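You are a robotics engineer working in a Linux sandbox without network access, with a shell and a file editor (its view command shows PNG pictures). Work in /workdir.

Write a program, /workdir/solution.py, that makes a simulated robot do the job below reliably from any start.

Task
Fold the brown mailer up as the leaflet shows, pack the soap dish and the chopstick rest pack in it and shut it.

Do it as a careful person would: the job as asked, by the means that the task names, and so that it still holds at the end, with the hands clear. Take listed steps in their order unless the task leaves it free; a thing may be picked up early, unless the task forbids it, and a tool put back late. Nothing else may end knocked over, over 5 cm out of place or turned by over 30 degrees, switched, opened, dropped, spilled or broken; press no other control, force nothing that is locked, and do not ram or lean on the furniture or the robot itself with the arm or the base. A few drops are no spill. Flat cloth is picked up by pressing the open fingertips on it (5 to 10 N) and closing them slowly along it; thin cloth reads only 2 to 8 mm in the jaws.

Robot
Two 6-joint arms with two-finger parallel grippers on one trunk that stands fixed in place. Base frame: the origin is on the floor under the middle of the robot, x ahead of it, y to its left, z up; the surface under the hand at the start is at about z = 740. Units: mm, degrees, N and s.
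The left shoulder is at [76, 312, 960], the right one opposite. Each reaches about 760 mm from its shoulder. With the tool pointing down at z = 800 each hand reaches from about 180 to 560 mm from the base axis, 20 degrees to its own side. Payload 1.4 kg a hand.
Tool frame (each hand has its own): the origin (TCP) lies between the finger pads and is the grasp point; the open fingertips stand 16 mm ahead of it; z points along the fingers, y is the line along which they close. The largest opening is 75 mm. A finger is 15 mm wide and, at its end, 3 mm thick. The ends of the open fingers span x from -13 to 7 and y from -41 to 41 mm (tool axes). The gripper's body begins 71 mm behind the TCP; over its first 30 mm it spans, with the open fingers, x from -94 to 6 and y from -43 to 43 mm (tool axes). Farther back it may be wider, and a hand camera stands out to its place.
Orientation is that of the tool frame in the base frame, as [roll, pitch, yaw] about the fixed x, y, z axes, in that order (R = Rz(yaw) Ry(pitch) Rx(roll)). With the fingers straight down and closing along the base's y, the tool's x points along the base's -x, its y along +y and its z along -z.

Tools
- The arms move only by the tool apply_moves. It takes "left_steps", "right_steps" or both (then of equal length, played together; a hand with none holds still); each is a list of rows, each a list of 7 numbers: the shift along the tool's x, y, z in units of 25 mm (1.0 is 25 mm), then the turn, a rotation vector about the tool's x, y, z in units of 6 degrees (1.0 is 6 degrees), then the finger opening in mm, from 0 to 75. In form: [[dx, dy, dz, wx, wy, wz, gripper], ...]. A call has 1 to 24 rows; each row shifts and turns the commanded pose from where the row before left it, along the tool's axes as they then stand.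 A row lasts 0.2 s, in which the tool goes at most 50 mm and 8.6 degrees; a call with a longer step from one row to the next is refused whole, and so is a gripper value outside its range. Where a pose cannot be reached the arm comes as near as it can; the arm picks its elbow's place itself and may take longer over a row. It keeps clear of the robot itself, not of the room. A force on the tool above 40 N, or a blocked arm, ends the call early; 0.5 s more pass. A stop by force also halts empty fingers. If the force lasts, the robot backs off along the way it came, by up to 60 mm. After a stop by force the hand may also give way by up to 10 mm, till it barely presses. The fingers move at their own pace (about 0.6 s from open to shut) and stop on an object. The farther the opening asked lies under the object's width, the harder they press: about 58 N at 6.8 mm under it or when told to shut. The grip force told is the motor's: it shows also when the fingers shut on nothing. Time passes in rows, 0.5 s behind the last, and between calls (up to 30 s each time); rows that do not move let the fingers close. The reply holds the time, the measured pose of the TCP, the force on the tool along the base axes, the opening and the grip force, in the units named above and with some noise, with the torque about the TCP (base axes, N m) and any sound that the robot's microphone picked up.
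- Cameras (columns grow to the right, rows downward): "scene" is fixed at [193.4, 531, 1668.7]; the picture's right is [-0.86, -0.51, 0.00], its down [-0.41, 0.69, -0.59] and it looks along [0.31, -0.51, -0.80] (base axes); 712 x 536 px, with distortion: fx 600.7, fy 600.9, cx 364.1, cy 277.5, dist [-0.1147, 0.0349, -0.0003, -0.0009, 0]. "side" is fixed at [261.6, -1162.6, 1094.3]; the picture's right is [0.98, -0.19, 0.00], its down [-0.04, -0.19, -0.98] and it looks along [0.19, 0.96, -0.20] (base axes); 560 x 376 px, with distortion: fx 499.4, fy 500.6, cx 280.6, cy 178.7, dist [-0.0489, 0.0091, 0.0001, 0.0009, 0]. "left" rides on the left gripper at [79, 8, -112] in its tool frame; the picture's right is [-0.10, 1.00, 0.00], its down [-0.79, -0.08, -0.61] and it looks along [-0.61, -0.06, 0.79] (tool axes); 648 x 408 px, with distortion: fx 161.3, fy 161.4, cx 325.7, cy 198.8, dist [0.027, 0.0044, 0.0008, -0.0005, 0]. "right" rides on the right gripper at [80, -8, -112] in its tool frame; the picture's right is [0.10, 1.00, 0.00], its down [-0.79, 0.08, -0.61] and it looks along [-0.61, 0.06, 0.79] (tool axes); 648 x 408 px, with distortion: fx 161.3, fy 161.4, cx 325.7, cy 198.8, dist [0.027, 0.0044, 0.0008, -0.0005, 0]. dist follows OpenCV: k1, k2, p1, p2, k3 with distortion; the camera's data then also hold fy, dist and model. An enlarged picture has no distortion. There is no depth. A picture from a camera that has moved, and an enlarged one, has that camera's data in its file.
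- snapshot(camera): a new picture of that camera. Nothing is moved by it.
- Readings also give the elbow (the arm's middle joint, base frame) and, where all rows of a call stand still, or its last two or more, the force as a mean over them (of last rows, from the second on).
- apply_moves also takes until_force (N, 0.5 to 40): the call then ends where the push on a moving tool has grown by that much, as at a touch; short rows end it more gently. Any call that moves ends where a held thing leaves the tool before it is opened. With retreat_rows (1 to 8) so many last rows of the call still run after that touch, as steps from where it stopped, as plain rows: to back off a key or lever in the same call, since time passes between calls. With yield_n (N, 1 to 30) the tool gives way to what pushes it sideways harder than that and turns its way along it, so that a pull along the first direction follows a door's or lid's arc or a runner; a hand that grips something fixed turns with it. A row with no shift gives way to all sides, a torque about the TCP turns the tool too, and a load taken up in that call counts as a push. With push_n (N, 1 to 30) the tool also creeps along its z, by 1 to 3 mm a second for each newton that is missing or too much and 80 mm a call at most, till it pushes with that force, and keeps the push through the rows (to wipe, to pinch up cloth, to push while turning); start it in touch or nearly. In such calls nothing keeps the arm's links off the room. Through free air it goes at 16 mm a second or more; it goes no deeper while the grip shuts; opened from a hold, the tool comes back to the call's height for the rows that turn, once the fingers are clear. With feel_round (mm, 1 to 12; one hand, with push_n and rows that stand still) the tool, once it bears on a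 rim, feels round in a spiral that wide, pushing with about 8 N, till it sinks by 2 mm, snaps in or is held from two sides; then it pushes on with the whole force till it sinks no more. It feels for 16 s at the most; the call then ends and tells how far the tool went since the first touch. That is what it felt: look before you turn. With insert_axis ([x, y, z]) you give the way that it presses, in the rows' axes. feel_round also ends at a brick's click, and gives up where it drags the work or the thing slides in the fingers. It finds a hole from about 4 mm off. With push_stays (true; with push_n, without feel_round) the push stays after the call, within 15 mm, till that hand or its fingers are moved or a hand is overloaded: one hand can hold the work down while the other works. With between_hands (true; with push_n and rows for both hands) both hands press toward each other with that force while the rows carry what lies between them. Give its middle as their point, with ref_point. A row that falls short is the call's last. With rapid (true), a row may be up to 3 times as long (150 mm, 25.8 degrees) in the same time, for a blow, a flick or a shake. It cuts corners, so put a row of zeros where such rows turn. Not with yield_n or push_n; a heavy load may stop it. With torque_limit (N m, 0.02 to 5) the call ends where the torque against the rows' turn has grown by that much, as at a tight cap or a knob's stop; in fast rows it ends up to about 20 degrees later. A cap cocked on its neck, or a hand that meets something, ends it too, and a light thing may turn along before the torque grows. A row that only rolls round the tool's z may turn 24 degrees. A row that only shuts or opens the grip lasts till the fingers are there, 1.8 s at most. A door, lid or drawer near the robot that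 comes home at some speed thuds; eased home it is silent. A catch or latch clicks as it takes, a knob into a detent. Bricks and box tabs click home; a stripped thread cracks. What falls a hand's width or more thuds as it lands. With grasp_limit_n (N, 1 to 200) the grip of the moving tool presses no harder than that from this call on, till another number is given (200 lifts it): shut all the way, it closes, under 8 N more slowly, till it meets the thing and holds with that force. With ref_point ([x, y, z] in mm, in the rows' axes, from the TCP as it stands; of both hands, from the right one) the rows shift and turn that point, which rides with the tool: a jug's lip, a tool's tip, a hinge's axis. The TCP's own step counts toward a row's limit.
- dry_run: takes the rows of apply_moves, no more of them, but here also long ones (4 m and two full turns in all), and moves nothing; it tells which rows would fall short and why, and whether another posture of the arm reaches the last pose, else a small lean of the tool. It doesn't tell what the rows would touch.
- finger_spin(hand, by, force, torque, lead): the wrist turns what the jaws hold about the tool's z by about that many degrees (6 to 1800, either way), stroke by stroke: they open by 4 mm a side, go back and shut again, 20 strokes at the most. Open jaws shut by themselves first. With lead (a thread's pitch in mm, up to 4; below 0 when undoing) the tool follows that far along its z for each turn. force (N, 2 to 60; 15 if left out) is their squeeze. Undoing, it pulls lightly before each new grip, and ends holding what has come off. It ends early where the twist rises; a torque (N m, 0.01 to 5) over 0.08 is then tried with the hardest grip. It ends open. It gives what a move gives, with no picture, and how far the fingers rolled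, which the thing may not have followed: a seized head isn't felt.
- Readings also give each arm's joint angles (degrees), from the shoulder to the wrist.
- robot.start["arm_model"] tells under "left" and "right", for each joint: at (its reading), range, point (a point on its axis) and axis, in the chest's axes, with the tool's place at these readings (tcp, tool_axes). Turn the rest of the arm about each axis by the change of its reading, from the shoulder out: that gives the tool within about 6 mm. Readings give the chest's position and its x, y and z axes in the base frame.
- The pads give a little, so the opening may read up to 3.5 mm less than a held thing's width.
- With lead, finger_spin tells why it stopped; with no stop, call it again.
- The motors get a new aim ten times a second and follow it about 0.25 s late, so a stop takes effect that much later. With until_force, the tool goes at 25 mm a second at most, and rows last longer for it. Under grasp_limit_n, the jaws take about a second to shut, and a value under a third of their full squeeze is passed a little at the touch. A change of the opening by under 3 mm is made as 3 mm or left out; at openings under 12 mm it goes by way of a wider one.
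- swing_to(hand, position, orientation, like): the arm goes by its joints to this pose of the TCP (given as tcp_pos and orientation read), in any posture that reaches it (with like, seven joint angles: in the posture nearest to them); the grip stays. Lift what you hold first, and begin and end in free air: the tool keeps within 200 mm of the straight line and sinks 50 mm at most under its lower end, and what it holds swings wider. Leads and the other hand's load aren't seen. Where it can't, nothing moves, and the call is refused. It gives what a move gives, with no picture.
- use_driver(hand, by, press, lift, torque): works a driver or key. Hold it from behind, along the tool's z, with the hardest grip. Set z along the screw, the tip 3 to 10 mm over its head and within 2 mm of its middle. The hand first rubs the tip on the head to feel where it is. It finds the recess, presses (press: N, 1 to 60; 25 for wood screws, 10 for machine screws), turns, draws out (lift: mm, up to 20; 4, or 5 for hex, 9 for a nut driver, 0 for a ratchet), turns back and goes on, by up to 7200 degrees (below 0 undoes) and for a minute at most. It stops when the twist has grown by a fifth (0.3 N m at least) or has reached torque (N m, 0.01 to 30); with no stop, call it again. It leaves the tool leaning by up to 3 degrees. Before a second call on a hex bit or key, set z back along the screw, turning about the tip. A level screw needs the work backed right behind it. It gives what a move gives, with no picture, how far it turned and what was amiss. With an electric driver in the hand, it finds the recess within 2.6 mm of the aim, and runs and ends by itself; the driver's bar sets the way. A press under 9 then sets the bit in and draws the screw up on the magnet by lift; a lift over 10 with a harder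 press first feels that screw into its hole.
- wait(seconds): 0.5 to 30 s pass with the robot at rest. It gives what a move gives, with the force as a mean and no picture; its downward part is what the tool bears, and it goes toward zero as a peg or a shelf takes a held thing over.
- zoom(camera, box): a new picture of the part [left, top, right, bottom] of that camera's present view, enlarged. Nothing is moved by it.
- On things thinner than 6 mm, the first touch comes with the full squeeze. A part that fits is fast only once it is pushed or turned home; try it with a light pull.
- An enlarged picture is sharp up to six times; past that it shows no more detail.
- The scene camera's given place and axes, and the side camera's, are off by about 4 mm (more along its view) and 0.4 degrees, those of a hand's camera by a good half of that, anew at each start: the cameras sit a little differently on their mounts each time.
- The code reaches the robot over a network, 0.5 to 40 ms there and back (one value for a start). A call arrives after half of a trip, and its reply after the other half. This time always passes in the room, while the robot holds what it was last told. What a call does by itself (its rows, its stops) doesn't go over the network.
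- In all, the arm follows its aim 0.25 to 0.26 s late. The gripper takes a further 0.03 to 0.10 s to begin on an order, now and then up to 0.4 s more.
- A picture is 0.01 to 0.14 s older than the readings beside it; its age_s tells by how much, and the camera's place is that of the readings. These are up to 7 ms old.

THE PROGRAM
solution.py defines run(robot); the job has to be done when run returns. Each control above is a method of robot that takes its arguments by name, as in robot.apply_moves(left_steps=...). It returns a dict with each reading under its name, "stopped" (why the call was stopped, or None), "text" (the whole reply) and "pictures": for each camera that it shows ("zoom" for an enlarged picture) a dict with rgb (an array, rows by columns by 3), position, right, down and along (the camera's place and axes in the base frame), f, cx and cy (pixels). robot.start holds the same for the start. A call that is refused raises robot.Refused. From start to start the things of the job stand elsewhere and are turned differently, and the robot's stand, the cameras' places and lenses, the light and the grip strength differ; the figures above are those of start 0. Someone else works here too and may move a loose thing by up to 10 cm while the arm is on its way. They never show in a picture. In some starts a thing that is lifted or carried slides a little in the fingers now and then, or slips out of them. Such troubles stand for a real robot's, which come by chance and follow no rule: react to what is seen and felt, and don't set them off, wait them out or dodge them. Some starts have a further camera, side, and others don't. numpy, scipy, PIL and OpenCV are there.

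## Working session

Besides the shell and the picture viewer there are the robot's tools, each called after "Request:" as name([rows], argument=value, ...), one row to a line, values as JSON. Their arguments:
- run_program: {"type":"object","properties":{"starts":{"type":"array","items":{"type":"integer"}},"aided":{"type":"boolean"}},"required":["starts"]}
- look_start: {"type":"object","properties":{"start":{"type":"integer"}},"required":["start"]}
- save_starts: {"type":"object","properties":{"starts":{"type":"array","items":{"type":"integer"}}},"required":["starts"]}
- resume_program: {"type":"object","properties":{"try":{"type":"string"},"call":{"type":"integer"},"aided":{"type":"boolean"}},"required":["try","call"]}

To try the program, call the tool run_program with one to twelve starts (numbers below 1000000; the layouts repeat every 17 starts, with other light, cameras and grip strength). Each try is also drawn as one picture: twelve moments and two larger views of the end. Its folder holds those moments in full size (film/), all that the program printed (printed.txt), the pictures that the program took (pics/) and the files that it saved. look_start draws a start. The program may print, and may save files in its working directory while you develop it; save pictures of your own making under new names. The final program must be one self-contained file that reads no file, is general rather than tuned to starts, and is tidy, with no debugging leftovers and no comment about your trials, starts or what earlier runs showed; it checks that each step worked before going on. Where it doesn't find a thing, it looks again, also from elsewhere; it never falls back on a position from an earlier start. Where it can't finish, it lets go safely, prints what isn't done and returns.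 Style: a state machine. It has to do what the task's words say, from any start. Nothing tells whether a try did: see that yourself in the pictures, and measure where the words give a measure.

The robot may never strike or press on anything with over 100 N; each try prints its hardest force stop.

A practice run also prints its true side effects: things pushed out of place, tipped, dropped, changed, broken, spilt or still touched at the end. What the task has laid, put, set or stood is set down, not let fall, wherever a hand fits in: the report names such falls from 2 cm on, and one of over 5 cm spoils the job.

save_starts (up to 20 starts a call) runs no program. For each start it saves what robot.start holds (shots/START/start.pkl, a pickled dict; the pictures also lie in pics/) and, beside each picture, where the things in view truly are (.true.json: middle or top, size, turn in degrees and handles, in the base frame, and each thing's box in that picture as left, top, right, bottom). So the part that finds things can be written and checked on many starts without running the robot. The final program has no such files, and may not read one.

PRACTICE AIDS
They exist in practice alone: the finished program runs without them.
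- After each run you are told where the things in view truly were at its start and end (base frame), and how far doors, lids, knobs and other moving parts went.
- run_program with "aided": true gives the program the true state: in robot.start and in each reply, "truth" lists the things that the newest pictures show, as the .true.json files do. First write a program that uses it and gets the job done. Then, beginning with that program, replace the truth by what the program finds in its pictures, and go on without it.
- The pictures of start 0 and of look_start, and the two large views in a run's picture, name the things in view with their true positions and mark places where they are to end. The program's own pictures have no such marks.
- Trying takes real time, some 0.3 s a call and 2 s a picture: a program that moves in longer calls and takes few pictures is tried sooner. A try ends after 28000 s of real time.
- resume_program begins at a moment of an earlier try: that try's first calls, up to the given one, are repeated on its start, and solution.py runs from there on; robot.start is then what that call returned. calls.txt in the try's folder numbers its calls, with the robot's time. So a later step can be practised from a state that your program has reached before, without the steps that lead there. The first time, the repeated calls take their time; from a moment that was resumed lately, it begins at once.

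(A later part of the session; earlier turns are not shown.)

View /workdir/pics/m.png

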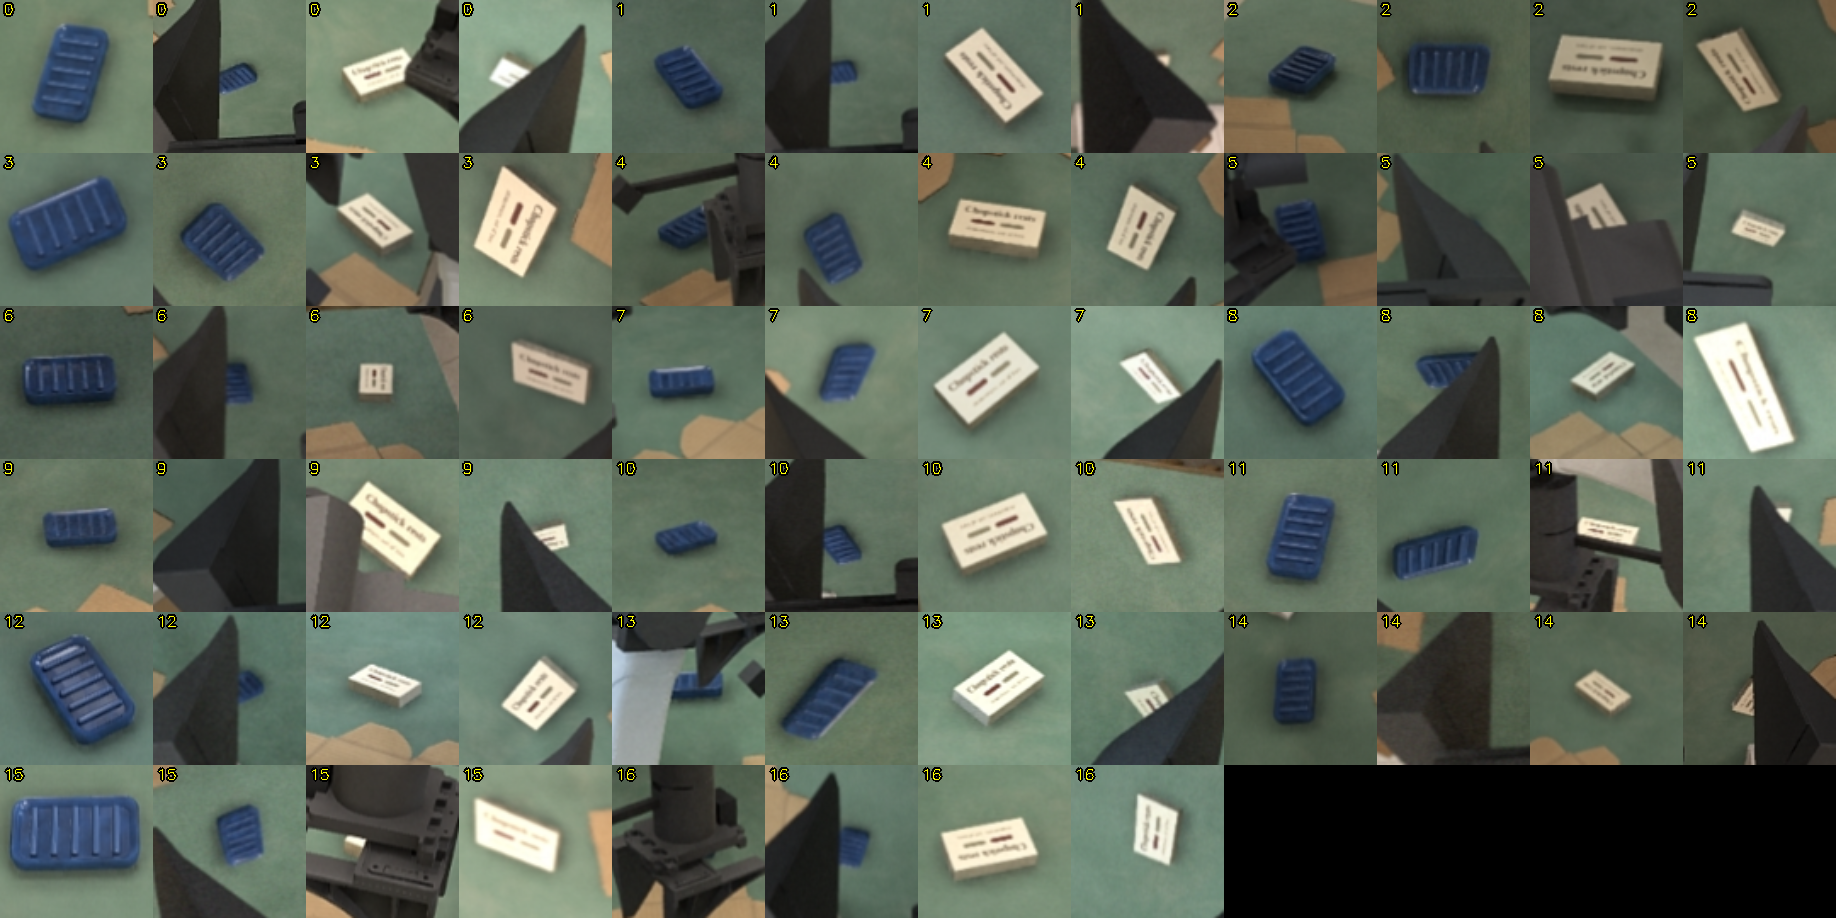

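```bash
cd /workdir && wc -l src/*.py exp/*.py *.py && cat src/base.py src/model.py
```

```text
   102 src/base.py
   278 src/fit.py
    99 src/model.py
   245 src/rig.py
    60 exp/common.py
    56 exp/dev.py
    33 exp/dev0.py
    32 exp/e1.py
    33 exp/e2.py
    16 exp/e3.py
    26 exp/e4.py
    30 exp/e5.py
    19 exp/e6.py
    18 exp/e7.py
    25 exp/e8.py
    23 exp/e9.py
     9 a.py
    77 geo.py
     6 mk.py
    24 rect.py
    10 show.py
   866 solution.py
    18 t2.py
     9 t3.py
    33 tools.py
    10 truthtab.py
  2157 total
import math
import time

import cv2
import numpy as np
from scipy import ndimage, optimize
from scipy.spatial.transform import Rotation

HANDS = ("left", "right")
X, Y, Z = np.eye(3)


def vec(*a):
    return np.array(a, float)


def unit(v):
    v = np.asarray(v, float)
    return v / np.linalg.norm(v)


def rot(axis, deg):
    return cv2.Rodrigues(unit(axis) * math.radians(deg))[0]


def rotvec(R):
    """Rotation vector of R in degrees."""
    return np.degrees(Rotation.from_matrix(R).as_rotvec())


def from_rotvec(w):
    return cv2.Rodrigues(np.radians(np.asarray(w, float)))[0]


def frame(R=None, p=(0, 0, 0)):
    T = np.eye(4)
    if R is not None:
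        T[:3, :3] = R
    T[:3, 3] = p
    return T


def inv(T):
    return frame(T[:3, :3].T, -T[:3, :3].T @ T[:3, 3])


def apply(T, pts):
    return np.asarray(pts, float) @ T[:3, :3].T + T[:3, 3]


def about(point, axis, deg):
    R = rot(axis, deg)
    return frame(R, np.asarray(point, float) - R @ point)


def blend(A, B, s):
    R = A[:3, :3] @ from_rotvec(s * rotvec(A[:3, :3].T @ B[:3, :3]))
    return frame(R, A[:3, 3] + s * (B[:3, 3] - A[:3, 3]))


class Kinematics:
    """Forward and inverse kinematics of one arm, from the model that the robot gives."""

    USED = [0, 1, 3, 4, 5, 6]

    def __init__(self, start, hand):
        m = start["arm_model"][hand]
        chest = frame(np.array(start["chest axes"], float).T, start["chest position"])
        self.at = np.array(m["at"])[self.USED]
        self.range = np.array(m["range"])[self.USED]
        self.points = apply(chest, np.array(m["point"])[self.USED])
        self.axes = np.array([unit(chest[:3, :3] @ m["axis"][i]) for i in self.USED])
        R = Rotation.from_matrix(chest[:3, :3] @ np.array(m["tool_axes"]).T).as_matrix()
        self.tool = frame(R, apply(chest, m["tcp"]))

    def chain(self, q):
        T, points, axes = np.eye(4), [], []
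        for p, a, d in zip(self.points, self.axes, q - self.at):
            points.append(apply(T, p))
            axes.append(T[:3, :3] @ a)
            T = T @ about(p, a, d)
        return T @ self.tool, np.array(points), np.array(axes)

    def jacobian(self, q):
        """Tool pose, and its change (mm, degrees) for each degree of each joint."""
        T, points, axes = self.chain(q)
        return T, np.vstack([np.radians(np.cross(axes, T[:3, 3] - points)).T, axes.T])

    def solve(self, T, q=None):
        """Joint angles for a pose, and the degrees left to the nearest limit (below 0: out of reach)."""
        q = np.array(self.at if q is None else q, float)
        w = vec(1, 1, 1, 4, 4, 4)
        for _ in range(60):
            now, J = self.jacobian(q)
            e = np.r_[T[:3, 3] - now[:3, 3], rotvec(T[:3, :3] @ now[:3, :3].T)] * w
            if np.linalg.norm(e) < 0.05:
                return q, float(np.min(np.minimum(q - self.range[:, 0], self.range[:, 1] - q)))
            J = J * w[:, None]
            dq = np.linalg.solve(J.T @ J + 0.01 * np.eye(6), J.T @ e)
            q = q + dq * min(1.0, 15 / np.abs(dq).max())
            q[2] = max(q[2], -3.0)
        return q, -99.0


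# The mailer, in its own frame: x along its length, y toward the lid, z up from the table.
CARD = 2.8


def mirrored(points):
    return [(-u, v) for u, v in reversed(points)]


def make_panels():
    """name -> (parent, a point on the crease, the crease's axis, outline on the flat blank)."""
    def both(half):
        return half + mirrored(half)

    notch = [(10.4 * math.sin(a), -117.5 + 10.4 * math.cos(a)) for a in np.radians([15, 52, 90])]
    panels = {
        "floor": (None, (0, 0), X, both([(98.3, -57.5), (98.3, 57.5)])),
        "front": ("floor", (0, -57.5), -X, both(notch + [(95.2, -117.5), (95.2, -57.5)])),
        "back": ("floor", (0, 57.5), X, both([(95.2, 57.5), (95.2, 117.6)])),
        "lid": ("back", (0, 117.6), X, both([(87.4, 117.6), (87.4, 229.6)])),
        "tuck": ("lid", (0, 229.3), X, both([(82.7, 229.6), (82.7, 261.5), (81.0, 270.0), (76.2, 277.1),
                                             (69.1, 281.8), (60.7, 283.5)])),
    }
    ear = [(95.2, 61.1), (144.6, 61.1), (148.6, 65.0), (148.6, 99.8), (123.9, 113.8), (95.2, 116.0)]
    tab = [(223.3, 19.6), (226.3, 21.6), (226.3, 39.0), (223.3, 41.0)]
    sides = {
        "front_ear": ("front", 95.0, [(u, -v) for u, v in reversed(ear)]),
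        "back_ear": ("back", 95.0, ear),
        "outer": ("floor", 98.3, [(98.3, -57.5), (103.5, -59.0), (158.6, -59.0),
                                  (158.6, 59.0), (103.5, 59.0), (98.3, 57.5)]),
        "top": ("outer", 158.3, [(158.6, -55.2), (165.0, -55.0), (165.0, 55.0), (158.6, 55.2)]),
        "inner": ("top", 165.0, [(165.0, -55.0), (223.3, -51.8)] + [(u, -v) for u, v in reversed(tab)] + tab
                  + [(223.3, 51.8), (165.0, 55.0)]),
        "wing": ("lid", 87.0, [(87.4, 120.9), (95.7, 122.3), (104.3, 126.3), (113.0, 133.0), (120.7, 141.6),
                               (129.0, 153.3), (138.3, 167.3), (138.3, 205.2), (87.4, 223.0)]),
    }
    for sign, tag in ((1, "R"), (-1, "L")):
        for name, (parent, u, outline) in sides.items():
            panels[name + tag] = (parent + tag if parent in sides else parent, (sign * u, 0), -sign * Y,
                                  outline if sign > 0 else mirrored(outline))
    return panels


PANELS = make_panels()
CREASES = [name for name in PANELS if name != "floor"]
SLOTS = [[(a * 89.6, b * 18.3), (a * 89.6, b * 42.3), (a * 94.2, b * 42.3), (a * 94.2, b * 18.3)][::a * b]
         for a in (1, -1) for b in (1, -1)]


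def panel_frames(angles):
    """For each panel, the motion that takes it from the flat blank to its folded place."""
    frames = {"floor": np.eye(4)}
    for name in CREASES:
        parent, point, axis, _ = PANELS[name]
        frames[name] = frames[parent] @ about(vec(*point, CARD / 2), axis, angles.get(name, 0.0))
    return frames


class View:
    """A picture with its camera."""

    def __init__(self, picture):
        self.rgb = np.ascontiguousarray(picture["rgb"], np.uint8)
        axes = np.array([picture["right"], picture["down"], picture["along"]], float).T
        self.pose = frame(Rotation.from_matrix(axes).as_matrix(), picture["position"])
        self.f = vec(picture["f"], picture.get("fy", picture["f"]))
        self.c = vec(picture["cx"], picture["cy"])
        self.dist = np.array(picture.get("dist", np.zeros(5)), float)
        self.size = vec(self.rgb.shape[1], self.rgb.shape[0])
        self.covered = np.zeros(self.rgb.shape[:2], bool)
        self.given, self.pivot, self.offset = self.pose.copy(), self.pose[:3, 3].copy(), np.zeros(6)
        self.doubt = np.diag(vec(4, 4, 4, 0.4, 0.4, 0.4) ** 2)

    def distort(self, n):
        k1, k2, p1, p2, k3 = self.dist
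        x, y = n[..., 0], n[..., 1]
        r = x * x + y * y
        g = 1 + r * (k1 + r * (k2 + r * k3))
        return np.stack([x * g + 2 * p1 * x * y + p2 * (r + 2 * x * x),
                         y * g + p1 * (r + 2 * y * y) + 2 * p2 * x * y], -1)

    def pixels(self, local):
        """Pixels of points given in the camera's own frame."""
        return self.distort(local[..., :2] / np.maximum(local[..., 2:], 1.0)) * self.f + self.c

    def project(self, points):
        return self.pixels(apply(inv(self.pose), points))

    def rays(self, px):
        d = (np.asarray(px, float) - self.c) / self.f
        n = d.copy()
        for _ in range(25):
            n = n + 0.6 * (d - self.distort(n))
        return np.concatenate([n, np.ones_like(n[..., :1])], -1) @ self.pose[:3, :3].T

    def on_plane(self, px, z):
        r = self.rays(px)
        return self.pose[:3, 3] + r * ((z - self.pose[2, 3]) / r[..., 2:])
```

```bash
cd /workdir && cat src/fit.py src/rig.py
```

```text
NAMES = list(PANELS)
RASTER_ORIGIN = vec(-240, -130)


def make_raster():
    """The flat blank at 2 px a millimetre; each pixel holds its panel's number plus one."""
    raster = np.zeros((860, 960), np.uint8)
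    shapes = [(PANELS[name][3], i + 1) for i, name in enumerate(NAMES)] + [(slot, 0) for slot in SLOTS]
    for outline, value in shapes:
        cv2.fillPoly(raster, [np.round((np.array(outline) - RASTER_ORIGIN) * 2).astype(np.int32)], value)
    return raster


RASTER = make_raster()


def panel_at(uv):
    """Number of the panel at these places of the flat blank, or -1."""
    ij = np.round((np.nan_to_num(uv).clip(-999, 999) - RASTER_ORIGIN) * 2).astype(int)
    return RASTER[ij[..., 1].clip(0, RASTER.shape[0] - 1), ij[..., 0].clip(0, RASTER.shape[1] - 1)].astype(int) - 1


def make_rim():
    """Points along all outlines: panel, place, outward normal, and the panel beyond a crease (-1 at a cut)."""
    rows = []
    for i, name in enumerate(NAMES):
        for outline in [PANELS[name][3]] + (SLOTS if name == "floor" else []):
            corners = np.array(outline, float)
            for a, b in zip(corners, np.roll(corners, -1, 0)):
                count = int(np.linalg.norm(b - a) / 4 + 0.3)
                for s in (np.arange(count) + 0.5) / max(count, 1):
                    p, n = a + s * (b - a), unit([b[1] - a[1], a[0] - b[0]])
                    if panel_at(p + 1.2 * n) == i:
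                        n = -n
                    rows.append([i, *p, *n, panel_at(p + 1.2 * n)])
    rows = np.array(rows)
    return rows[:, 0].astype(int), rows[:, 1:3], rows[:, 3:5], rows[:, 5].astype(int)


RIM_PANEL, RIM_AT, RIM_OUT, RIM_BEYOND = make_rim()


def carried_by(crease):
    """Which panels move when this crease is folded."""
    def moves(name):
        return name is not None and (name == crease or moves(PANELS[name][0]))
    return np.array([moves(name) for name in NAMES])


CARRIED = {name: carried_by(name) for name in CREASES}


def hidden(points, own, frames, eye):
    """Which of the points lie behind another panel, seen from the eye."""
    out = np.zeros(len(points), bool)
    for i, T in enumerate(frames):
        back = inv(T)
        p, e = apply(back, points) - Z * CARD / 2, apply(back, eye) - Z * CARD / 2
        across = (p[:, 2] * e[2] < 0) & (own != i) & (np.abs(p[:, 2]) > 0.5)
        s = p[across, 2:] / (p[across, 2:] - e[2])
        out[across] |= panel_at((p[across] + s * (e - p[across]))[:, :2]) == i
    return out


def hand_hulls(grip):
    """Convex parts of a gripper in its tool frame."""
    def slab(x0, x1, y0, y1, z):
        return [(x, y, z) for x in (x0, x1) for y in (y0, y1)]

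    parts = []
    for s in (1, -1):
        y = s * grip / 2
        levels = [slab(-6, 5, y, y + 3 * s, 16), slab(-13, 7, y, y + 7 * s, 0),
                  slab(-46, 7, y, y + 21 * s, -42), slab(-94, 7, y, y + 27 * s, -62), slab(-94, 7, y, y + 27 * s, -72)]
        parts += [a + b for a, b in zip(levels, levels[1:])]
    parts.append(slab(-94, 7, -45, 45, -70) + slab(-94, 7, -45, 45, -96))
    ring = [(-44 + 33 * math.cos(a), 33 * math.sin(a)) for a in np.radians(np.arange(0, 360, 45))]
    parts.append([(x, y, z) for x, y in ring for z in (-96, -215)])
    return [np.array(part, float) for part in parts]


def chroma(rgb):
    log = np.log(rgb.astype(np.float32) + 6)
    return np.stack([log[..., 0] - log[..., 1], log[..., 1] - log[..., 2]], -1)


def sample(image, px):
    px = np.asarray(px, np.float32)
    return cv2.remap(image, px[..., 0], px[..., 1], cv2.INTER_LINEAR, borderMode=cv2.BORDER_REPLICATE)


def cover(view, hulls, margin):
    """Mark what these convex bodies hide in the view."""
    mask = np.zeros(view.rgb.shape[:2], np.uint8)
    for hull in hulls:
        local = apply(inv(view.pose), hull)
        near, far = local[local[:, 2] < 12], local[local[:, 2] >= 12]
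        cuts = [a + (b - a) * (12 - a[2]) / (b[2] - a[2]) for a in near for b in far]
        if len(far):
            local = np.vstack([far] + cuts)
            n = local[:, :2] / local[:, 2:]
            scale = np.maximum(1, np.linalg.norm(n, axis=1, keepdims=True) / np.linalg.norm(view.c / view.f))
            px = view.distort(n / scale) * scale * view.f + view.c
            cv2.fillConvexPoly(mask, cv2.convexHull(np.round(px).astype(np.int32)), 1)
    view.covered |= cv2.dilate(mask, np.ones((2 * margin + 1,) * 2, np.uint8)) > 0


def in_sight(view, points, border=4):
    """Pixels of the points, and which of them lie in the picture and clear of the robot."""
    local = apply(inv(view.pose), points)
    px = view.pixels(local)
    ok = (local[:, 2] > 15) & np.all((px > border) & (px < view.size - 1 - border), 1)
    ok &= np.all(np.abs(local[:, :2] * view.f / np.maximum(local[:, 2:], 1) + view.c - px) < 200, 1)
    ij = px[ok].round().astype(int)
    ok[ok] = ~view.covered[ij[:, 1], ij[:, 0]]
    return px, ok


class Mailer:
    """Where the mailer lies and how far each crease is folded."""

    def __init__(self, pose, angles=None):
        self.pose = pose.copy()
        self.angles = {name: 0.0 for name in CREASES}
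        self.angles.update(angles or {})

    def copy(self, **angles):
        return Mailer(self.pose, {**self.angles, **angles})

    def frames(self):
        frames = panel_frames(self.angles)
        return np.array([self.pose @ frames[name] for name in NAMES])

    @property
    def yaw(self):
        return math.degrees(math.atan2(self.pose[1, 0], self.pose[0, 0]))


def facing_points(frames, panels, uv, eye):
    """Points on the faces that the panels turn to the eye, and how squarely the eye sees them."""
    T = frames[panels]
    side = np.einsum("ni,ni->n", T[:, :3, 2], eye - T[:, :3, 3]) - CARD / 2
    local = np.column_stack([uv, np.where(side > 0, CARD, 0.0)])
    points = np.einsum("nij,nj->ni", T[:, :3, :3], local) + T[:, :3, 3]
    return points, np.abs(side) / np.linalg.norm(points - eye, axis=1)


GRID = np.stack(np.meshgrid(np.arange(-222.0, 225, 6), np.arange(-114.0, 283, 6)), -1).reshape(-1, 2)
GRID = GRID[np.all([panel_at(GRID + d) >= 0 for d in ((0, 0), (3, 0), (-3, 0), (0, 3), (0, -3))], 0)]
GRID_PANEL = panel_at(GRID)


def learn_card(view, mailer):
    """Take the card's colour from where the mailer should be, and rate each pixel by it."""
    smooth = cv2.GaussianBlur(view.rgb.astype(np.float32), (0, 0), 0.7)
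    tint, light = chroma(smooth), smooth.mean(2)
    px, ok = in_sight(view, facing_points(mailer.frames(), GRID_PANEL, GRID, view.pose[:3, 3])[0])
    ij = px[ok].round().astype(int)
    tints, lights = tint[ij[:, 1], ij[:, 0]], light[ij[:, 1], ij[:, 0]]
    brown = (tints[:, 0] > 0.04) & (tints[:, 1] > 0.17) & (lights > 35)
    centre, level = vec(0.22, 0.36), 130.0
    if brown.sum() > 20:
        centre, level = np.median(tints[brown], 0), np.percentile(lights[brown], 75)
    d = tint - centre
    d = np.where(d > 0, d / 2, d)
    view.card = (np.exp(-(np.sum(d * d, -1) / 0.13 ** 2) ** 2) * np.clip(light / level * 8 - 1.2, 0, 1)).astype(np.float32)
    view.tone = (np.sqrt(smooth / level)).astype(np.float32)


def rim_in_view(view, mailer, frames):
    """The outline points that this view should show: their numbers, places, pixels and normals in the picture."""
    eye = view.pose[:3, 3]
    points, square = facing_points(frames, RIM_PANEL, RIM_AT, eye)
    px, ok = in_sight(view, points)
    folded = np.einsum("ni,ni->n", frames[RIM_PANEL, :3, 2], frames[RIM_BEYOND, :3, 2]) < 0.7
    outside = np.einsum("ni,ni->n", frames[RIM_PANEL, :3, 2], eye - points) < 0
    ok &= (square > 0.06) & ((RIM_BEYOND < 0) | (folded & outside))
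    ok[ok] = ~hidden(points[ok], RIM_PANEL[ok], frames, eye)
    index = np.flatnonzero(ok)
    points, px, R, out = points[ok], px[ok], frames[RIM_PANEL[ok], :3, :2], RIM_OUT[ok]
    along = view.project(points + np.einsum("nij,nj->ni", R, out[:, ::-1] * (1, -1))) - px
    outward = view.project(points + np.einsum("nij,nj->ni", R, out)) - px
    length = np.linalg.norm(along, axis=1) + 1e-9
    normal = along[:, ::-1] * (1, -1) / length[:, None]
    normal *= np.sign(np.sum(normal * outward, 1))[:, None]
    return index, points, px, normal, np.minimum(1.0, length)


def edge_strength(view, px, normal, reach):
    """How much each place along the normals looks like the end of a card face."""
    steps = np.arange(-reach - 3, reach + 3.01, 0.5)
    line = px[:, None] + steps[None, :, None] * normal[:, None]
    along = normal[:, None, ::-1] * (1, -1)
    tone = sum(sample(view.tone, line + s * along) for s in (-1.2, 0, 1.2)) / 3
    card = sample(view.card, line)
    free = sample((~view.covered).astype(np.float32), line)
    jump = np.linalg.norm(tone[:, 8:-4] - tone[:, 4:-8], axis=2)
    return steps[6:-6], jump, np.maximum(card[:, :-12], card[:, 2:-10]) * free[:, 12:] * free[:, :-12]


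def match_edges(view, px, normal, reach):
    """Distance along each normal to the likeliest edge, and the trust in it."""
    steps, jump, inside = edge_strength(view, px, normal, reach)
    peak = (jump >= np.roll(jump, 1, 1)) & (jump > np.roll(jump, -1, 1))
    peak[:, [0, -1]] = False
    score = peak * inside * np.clip((jump - 0.025) / 0.08, 0, 1)
    best = np.argmax(score * np.exp(-0.5 * (steps / (0.7 * reach)) ** 2), 1).clip(1, len(steps) - 2)
    rows = np.arange(len(px))
    a, b, c = jump[rows, best - 1], jump[rows, best], jump[rows, best + 1]
    shift = np.clip(0.5 * (a - c) / np.minimum(a - 2 * b + c, -1e-6), -1, 1)
    return steps[best] + 0.5 * shift, score[rows, best]


def twist(centre, x):
    """A small motion: a shift, and a turn in degrees about the centre."""
    R = from_rotvec(x[3:])
    return frame(R, centre - R @ centre + x[:3])


def fit_mailer(views, guess, slack, loose, reaches=(14, 14, 10, 10, 7, 5, 4, 3, 3)):
    """Fit the mailer's pose, its loose creases and the cameras' poses to the edges in the views.

    slack holds how far the pose may be off (mm and degrees), loose the same for each crease, and
    view.doubt the covariance of each camera's pose. Returns the mailer; the views are corrected in place.
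    """
    creases = list(loose)
    first = 6 + len(creases)
    n = first + 6 * len(views)
    prior = np.zeros((n, n))
    prior[:first, :first] = np.diag(1 / np.r_[slack, [loose[c] for c in creases]] ** 2)
    for k, view in enumerate(views):
        prior[first + 6 * k:first + 6 * k + 6, first + 6 * k:first + 6 * k + 6] = np.linalg.inv(view.doubt)
    x = np.zeros(n)
    for k, view in enumerate(views):
        x[first + 6 * k:first + 6 * k + 6] = view.offset
    mailer = guess.copy()
    for reach in reaches:
        frames = mailer.frames()
        H, g = prior.copy(), -prior @ x
        found, sought = np.zeros(len(NAMES)), np.zeros(len(NAMES))
        for k, view in enumerate(views):
            index, points, px, normal, share = rim_in_view(view, mailer, frames)
            view.found = 0.0
            if len(index) == 0:
                continue
            gap, trust = match_edges(view, px, normal, reach)
            slope = np.stack([np.sum((view.project(points + 0.1 * d) - px) * normal, 1) * 10 for d in (X, Y, Z)], 1)
            J = np.zeros((len(index), n))
            J[:, :3], J[:, 3:6] = slope, np.radians(np.cross(points - mailer.pose[:3, 3], slope))
            for j, name in enumerate(creases):
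                T = frames[NAMES.index(name)]
                arm = points - apply(T, vec(*PANELS[name][1], CARD / 2))
                swing = np.radians(np.cross(T[:3, :3] @ PANELS[name][2], arm))
                J[:, 6 + j] = np.sum(swing * slope, 1) * CARRIED[name][RIM_PANEL[index]]
            c = first + 6 * k
            J[:, c:c + 3], J[:, c + 3:c + 6] = -slope, -np.radians(np.cross(points - view.pivot, slope))
            noise = 0.7 + 0.3 * reach
            weight = share * trust / (1 + (gap / (0.25 * reach)) ** 2) / noise ** 2
            weight *= np.where(RIM_BEYOND[index] < 0, 1.0, 0.3)
            H += J.T @ (J * weight[:, None])
            g += J.T @ (weight * gap)
            good = share * (trust > 0.3) * (np.abs(gap) < 1.5)
            found += np.bincount(RIM_PANEL[index], good, len(NAMES))
            sought += np.bincount(RIM_PANEL[index], share, len(NAMES))
            view.found, view.sought = good.sum(), share.sum()
        x += np.linalg.solve(H, g)
        mailer = Mailer(twist(guess.pose[:3, 3], x[:6]) @ guess.pose, guess.angles)
        for j, name in enumerate(creases):
            mailer.angles[name] += x[6 + j]
        for k, view in enumerate(views):
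            view.offset = x[first + 6 * k:first + 6 * k + 6].copy()
            view.pose = twist(view.pivot, view.offset) @ view.given
    mailer.spread = dict(zip(creases, np.sqrt(np.diag(np.linalg.inv(H)))[6:first]))
    mailer.found, mailer.sought = dict(zip(NAMES, found)), dict(zip(NAMES, sought))
    mailer.quality = found.sum() / max(sought.sum(), 1.0)
    return mailer


TABLE = 740.0
TIP = frame(None, (0, 0, 16))
DOWN = np.diag([-1.0, 1.0, -1.0])
GIVE = np.degrees(1 / vec(80, 80, 80, 20, 20, 20))    # degrees that each joint yields to one N m
DRAG = vec(0.15, 0.45, 0.5, 0.3, 0.15, 0.25)          # degrees that each joint trails by friction


class Trouble(Exception):
    """A step cannot be done."""


def skew(a):
    return np.array([[0, -a[2], a[1]], [a[2], 0, -a[0]], [-a[1], a[0], 0]])


def shifted(T, d):
    return frame(T[:3, :3], T[:3, 3] + d)


class Aim:
    """A pose for the fingertips, with the opening and the force and torque (N mm) that they are to exert there."""

    def __init__(self, pose, grip=None, force=(0, 0, 0), torque=(0, 0, 0), pace=30.0):
        self.pose, self.grip, self.pace = pose, grip, pace
        self.force, self.torque = np.array(force, float), np.array(torque, float)


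class Arm:
    """One arm: its readings, its calibration, and the rows that take its fingertips along a path."""

    def __init__(self, start, hand):
        self.hand = hand
        self.side = 1 if hand == "right" else -1
        self.kin = Kinematics(start, hand)
        self.bias, self.sag, self.mount = np.zeros(6), np.zeros(3), np.zeros(6)
        self.read(start)
        self.command, self.q_aim, self.trim = self.reading.copy(), self.q.copy(), np.zeros(6)
        self.aim = Aim(self.tip, self.width)
        self.camera = inv(self.reading) @ View(start["pictures"][hand]).pose

    def read(self, reply):
        R = Rotation.from_euler("xyz", reply[self.hand + "_orientation"], degrees=True).as_matrix()
        self.reading = frame(R, reply[self.hand + "_tcp_pos"])
        self.q = self.kin.solve(self.reading, np.array(reply[self.hand + "_joint angles"])[Kinematics.USED])[0]
        self.force = np.array(reply[self.hand + "_ft_force"], float)
        self.width = float(np.clip(reply[self.hand + "_grip_width"], 0, 75))

    def levers(self, q):
        """How far the hand hangs out from the three lifting joints, in metres."""
        _, points, axes = self.kin.chain(q)
        hand = points[5] + 80 * self.side * axes[5]
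        return np.einsum("ni,ni->n", np.cross(hand - points[1:4], -Z), axes[1:4]) / 1000

    def error(self, q):
        return self.bias + np.r_[0, self.sag * self.levers(q), 0, 0]

    @property
    def tool(self):
        return self.kin.chain(self.q + self.error(self.q))[0]

    @property
    def tip(self):
        return self.tool @ TIP

    def joints_for(self, pose, near=None):
        q, room = self.kin.solve(pose @ inv(TIP), self.q_aim if near is None else near)
        return q - self.error(q), room

    def row(self, aim, nudge=None):
        """The row that leads to this aim, allowing for the joints' friction and softness."""
        q, room = self.joints_for(aim.pose)
        if room < 0:
            raise Trouble(f"the {self.hand} hand cannot reach {np.round(aim.pose[:3, 3])}")
        step = q - self.q_aim
        self.trim += (DRAG * np.sign(step) - self.trim) * (1 - np.exp(-np.abs(step) / 0.3))
        if nudge is not None:
            self.trim += nudge
        _, points, axes = self.kin.chain(q)
        torque = np.einsum("ni,ni->n", np.cross(aim.pose[:3, 3] - points, aim.force) + aim.torque, axes) / 1000
        command = self.kin.chain(q + self.trim + GIVE * torque)[0]
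        change = inv(self.command) @ command
        excess = max(np.linalg.norm(change[:3, 3]) / 49, np.linalg.norm(rotvec(change[:3, :3])) / 8.5, 1.0)
        command = blend(self.command, command, 1 / excess)
        change = inv(self.command) @ command
        self.command, self.q_aim, self.aim = command, q, aim
        return [float(x) for x in (*change[:3, 3] / 25, *rotvec(change[:3, :3]) / 6, aim.grip)]

    def spread(self, aims):
        """Fill in the aims so that each is one row from the last."""
        out, last = [], self.aim
        for aim in aims:
            grip = last.grip if aim.grip is None else aim.grip
            push = np.linalg.norm(aim.force - last.force)
            turn = np.linalg.norm(rotvec(last.pose[:3, :3].T @ aim.pose[:3, :3]))
            count = max(1, math.ceil(max(np.linalg.norm(aim.pose[:3, 3] - last.pose[:3, 3]) / aim.pace,
                                         (turn + push) / 6.0, push / 3.0) - 1e-6))
            out += [Aim(blend(last.pose, aim.pose, s), grip, last.force + s * (aim.force - last.force),
                        last.torque + s * (aim.torque - last.torque)) for s in np.arange(1, count + 1) / count]
            last = out[-1]
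        return out


class Rig:
    """The robot with both arms and its cameras."""

    def __init__(self, robot):
        self.robot = robot
        self.arms = {hand: Arm(robot.start, hand) for hand in HANDS}
        self.fixed = {name: np.zeros(6) for name in robot.start["pictures"] if name not in HANDS}
        self.calibrated = False
        self.heard = ""

    def send(self, rows, **options):
        reply = self.robot.apply_moves(**{hand + "_steps": r for hand, r in rows.items()}, **options)
        for arm in self.arms.values():
            arm.read(reply)
        self.heard += reply["text"]
        if reply["stopped"] or "out of reach" in reply["text"]:
            raise Trouble(reply["stopped"] or "a pose was out of reach")
        return reply

    def move(self, paths, **options):
        """Play a list of aims for each of the given arms, together."""
        paths = {arm: arm.spread(aims) for arm, aims in paths.items()}
        count = max(map(len, paths.values()))
        for first in range(0, count, 24):
            rows = {arm.hand: [arm.row(path[min(i, len(path) - 1)]) for i in range(first, min(first + 24, count))]
                    for arm, path in paths.items()}
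            self.send(rows, **options)

    def settle(self, arms, tolerance=1.2, tries=2):
        """Nudge the joints until the readings are at the aim."""
        for _ in range(tries):
            off = [arm for arm in arms if np.linalg.norm(arm.tip[:3, 3] - arm.aim.pose[:3, 3]) > tolerance]
            if not off:
                break
            self.send({arm.hand: [arm.row(arm.aim, 0.6 * np.clip(arm.q_aim - arm.q, -1, 1))] for arm in off})

    def view(self, camera, picture=None):
        """A picture, with the camera's pose corrected and the grippers marked in it."""
        view = View(picture or self.robot.snapshot(camera=camera)["pictures"][camera])
        view.name = camera
        if camera in HANDS:
            arm = self.arms[camera]
            view.given = arm.tool @ twist(arm.camera[:3, 3], arm.mount) @ arm.camera
            view.pivot = arm.tip[:3, 3]
            mm, degrees = (1.2, 0.35) if self.calibrated else (8, 4)
            loaded = 1 + np.linalg.norm(arm.aim.force) / 6
            view.doubt = np.diag(np.repeat([mm * loaded, degrees * loaded], 3) ** 2)
        else:
            view.given = twist(view.pivot, self.fixed[camera]) @ view.pose
            if self.calibrated:
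                view.doubt = np.diag(np.repeat([0.4, 0.02], 3) ** 2)
        view.pose = view.given.copy()
        cover(view, [apply(arm.tool, hull) for arm in self.arms.values() for hull in hand_hulls(arm.width)], 3)
        return view

    def calibrate(self, sightings, pose):
        """Find the joints' and cameras' errors from views of the flat blank, each fitted to the given pose.

        A sighting is a fitted view with the joint readings at its time. Returns the blank's corrected pose.
        """
        start = {"left": 0, "right": 15, **{name: 36 + 6 * i for i, name in enumerate(self.fixed)}}
        arm_prior = [2.5] * 6 + [1.5] * 3 + [2.0] * 3 + [0.25] * 3
        prior = np.array(arm_prior * 2 + [30, 30, 1, 0.01, 0.01, 10] + [4, 4, 4, 0.4, 0.4, 0.4] * len(self.fixed))

        def take(x):
            for hand, arm in self.arms.items():
                arm.bias, arm.sag, arm.mount = np.split(x[start[hand]:start[hand] + 15], [6, 9])
            for name in self.fixed:
                self.fixed[name] = x[start[name]:start[name] + 6]
            return twist(pose[:3, 3], x[30:36])

        def misfit(x):
            shift, out = take(x), [x / prior]
            for view, q in sightings:
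                if view.name in HANDS:
                    arm = self.arms[view.name]
                    camera = arm.kin.chain(q + arm.error(q))[0] @ twist(arm.camera[:3, 3], arm.mount) @ arm.camera
                    centre, scale = view.pivot, np.repeat([0.7, 0.2], 3)
                else:
                    camera = twist(view.pivot, self.fixed[view.name]) @ view.given
                    centre, scale = pose[:3, 3], np.repeat([0.3, 0.3], 3)
                gap = shift @ view.pose @ inv(camera)
                out.append(np.r_[apply(gap, centre) - centre, rotvec(gap[:3, :3])] / scale)
            return np.concatenate(out)

        x = np.zeros(len(prior))
        J = np.array([misfit(d) for d in np.eye(len(x)) * 0.01]).T * 100 - 100 * misfit(x)[:, None]
        for _ in range(5):
            x = x - np.linalg.lstsq(J, misfit(x), rcond=None)[0]
        self.misfit = float(np.sqrt(np.mean(misfit(x)[len(x):] ** 2)))
        self.calibrated = True
        for arm in self.arms.values():
            arm.aim = Aim(arm.kin.chain(arm.q_aim + arm.error(arm.q_aim))[0] @ TIP, arm.aim.grip)
        return take(x) @ pose


def attitude(heading, lean=0.0, roll=0.0, sway=0.0):
    """Tool axes: fingers down, rolled about themselves, tips leaning ahead (and swayed left), then headed."""
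    return rot(Z, heading) @ rot(X, sway) @ rot(Y, -lean) @ rot(Z, roll) @ DOWN


CELL = 4.0
MAP = np.stack(np.meshgrid(np.arange(-60, 1000, CELL), np.arange(-760, 760, CELL), indexing="ij"), -1)


def from_above(view, z):
    """The view laid on the level z, cell by cell of the map, and where it shows that level."""
    points = np.column_stack([MAP.reshape(-1, 2), np.full(MAP[..., 0].size, z)])
    px, ok = in_sight(view, points, 1)
    smooth = cv2.GaussianBlur(view.rgb.astype(np.float32), (0, 0), 0.8)
    return sample(smooth, px.reshape(MAP.shape)), ok.reshape(MAP.shape[:2])


def is_table(rgb):
    tint = chroma(rgb)
    return (tint[..., 0] < -0.1) & (tint[..., 1] > -0.05) & (rgb.mean(-1) > 20)


def is_card(rgb):
    tint = chroma(rgb)
    return (tint[..., 0] > 0.06) & (tint[..., 1] > 0.2) & (tint.sum(-1) > 0.38) & (rgb.mean(-1) > 35)


def find_blank(views):
    """The flat blank's rough pose: where its shape covers the most card and the least table."""
    votes = np.zeros(MAP.shape[:2], np.float32)
    for view in views:
        rgb, seen = from_above(view, TABLE + CARD)
        votes += seen * (is_card(rgb).astype(np.float32) - is_table(rgb))
    half = 80
    cells = np.stack(np.meshgrid(*[np.arange(-half, half + 1) * CELL] * 2, indexing="ij"), -1)
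    best = (-np.inf, None)
    for yaw in range(-180, 180, 3):
        shape = (panel_at(cells @ rot(Z, yaw)[:2, :2]) >= 0).astype(np.float32)
        pattern = 2 * shape - cv2.dilate(shape, cv2.getStructuringElement(cv2.MORPH_ELLIPSE, (15, 15)))
        score = cv2.filter2D(votes, -1, pattern, borderType=cv2.BORDER_CONSTANT)
        score[(MAP[..., 0] < 180) | (MAP[..., 0] > 700)] = -np.inf
        at = np.unravel_index(np.argmax(score), score.shape)
        if score[at] > best[0]:
            best = (score[at], frame(rot(Z, yaw), (*MAP[at], TABLE)))
    return Mailer(best[1])
```

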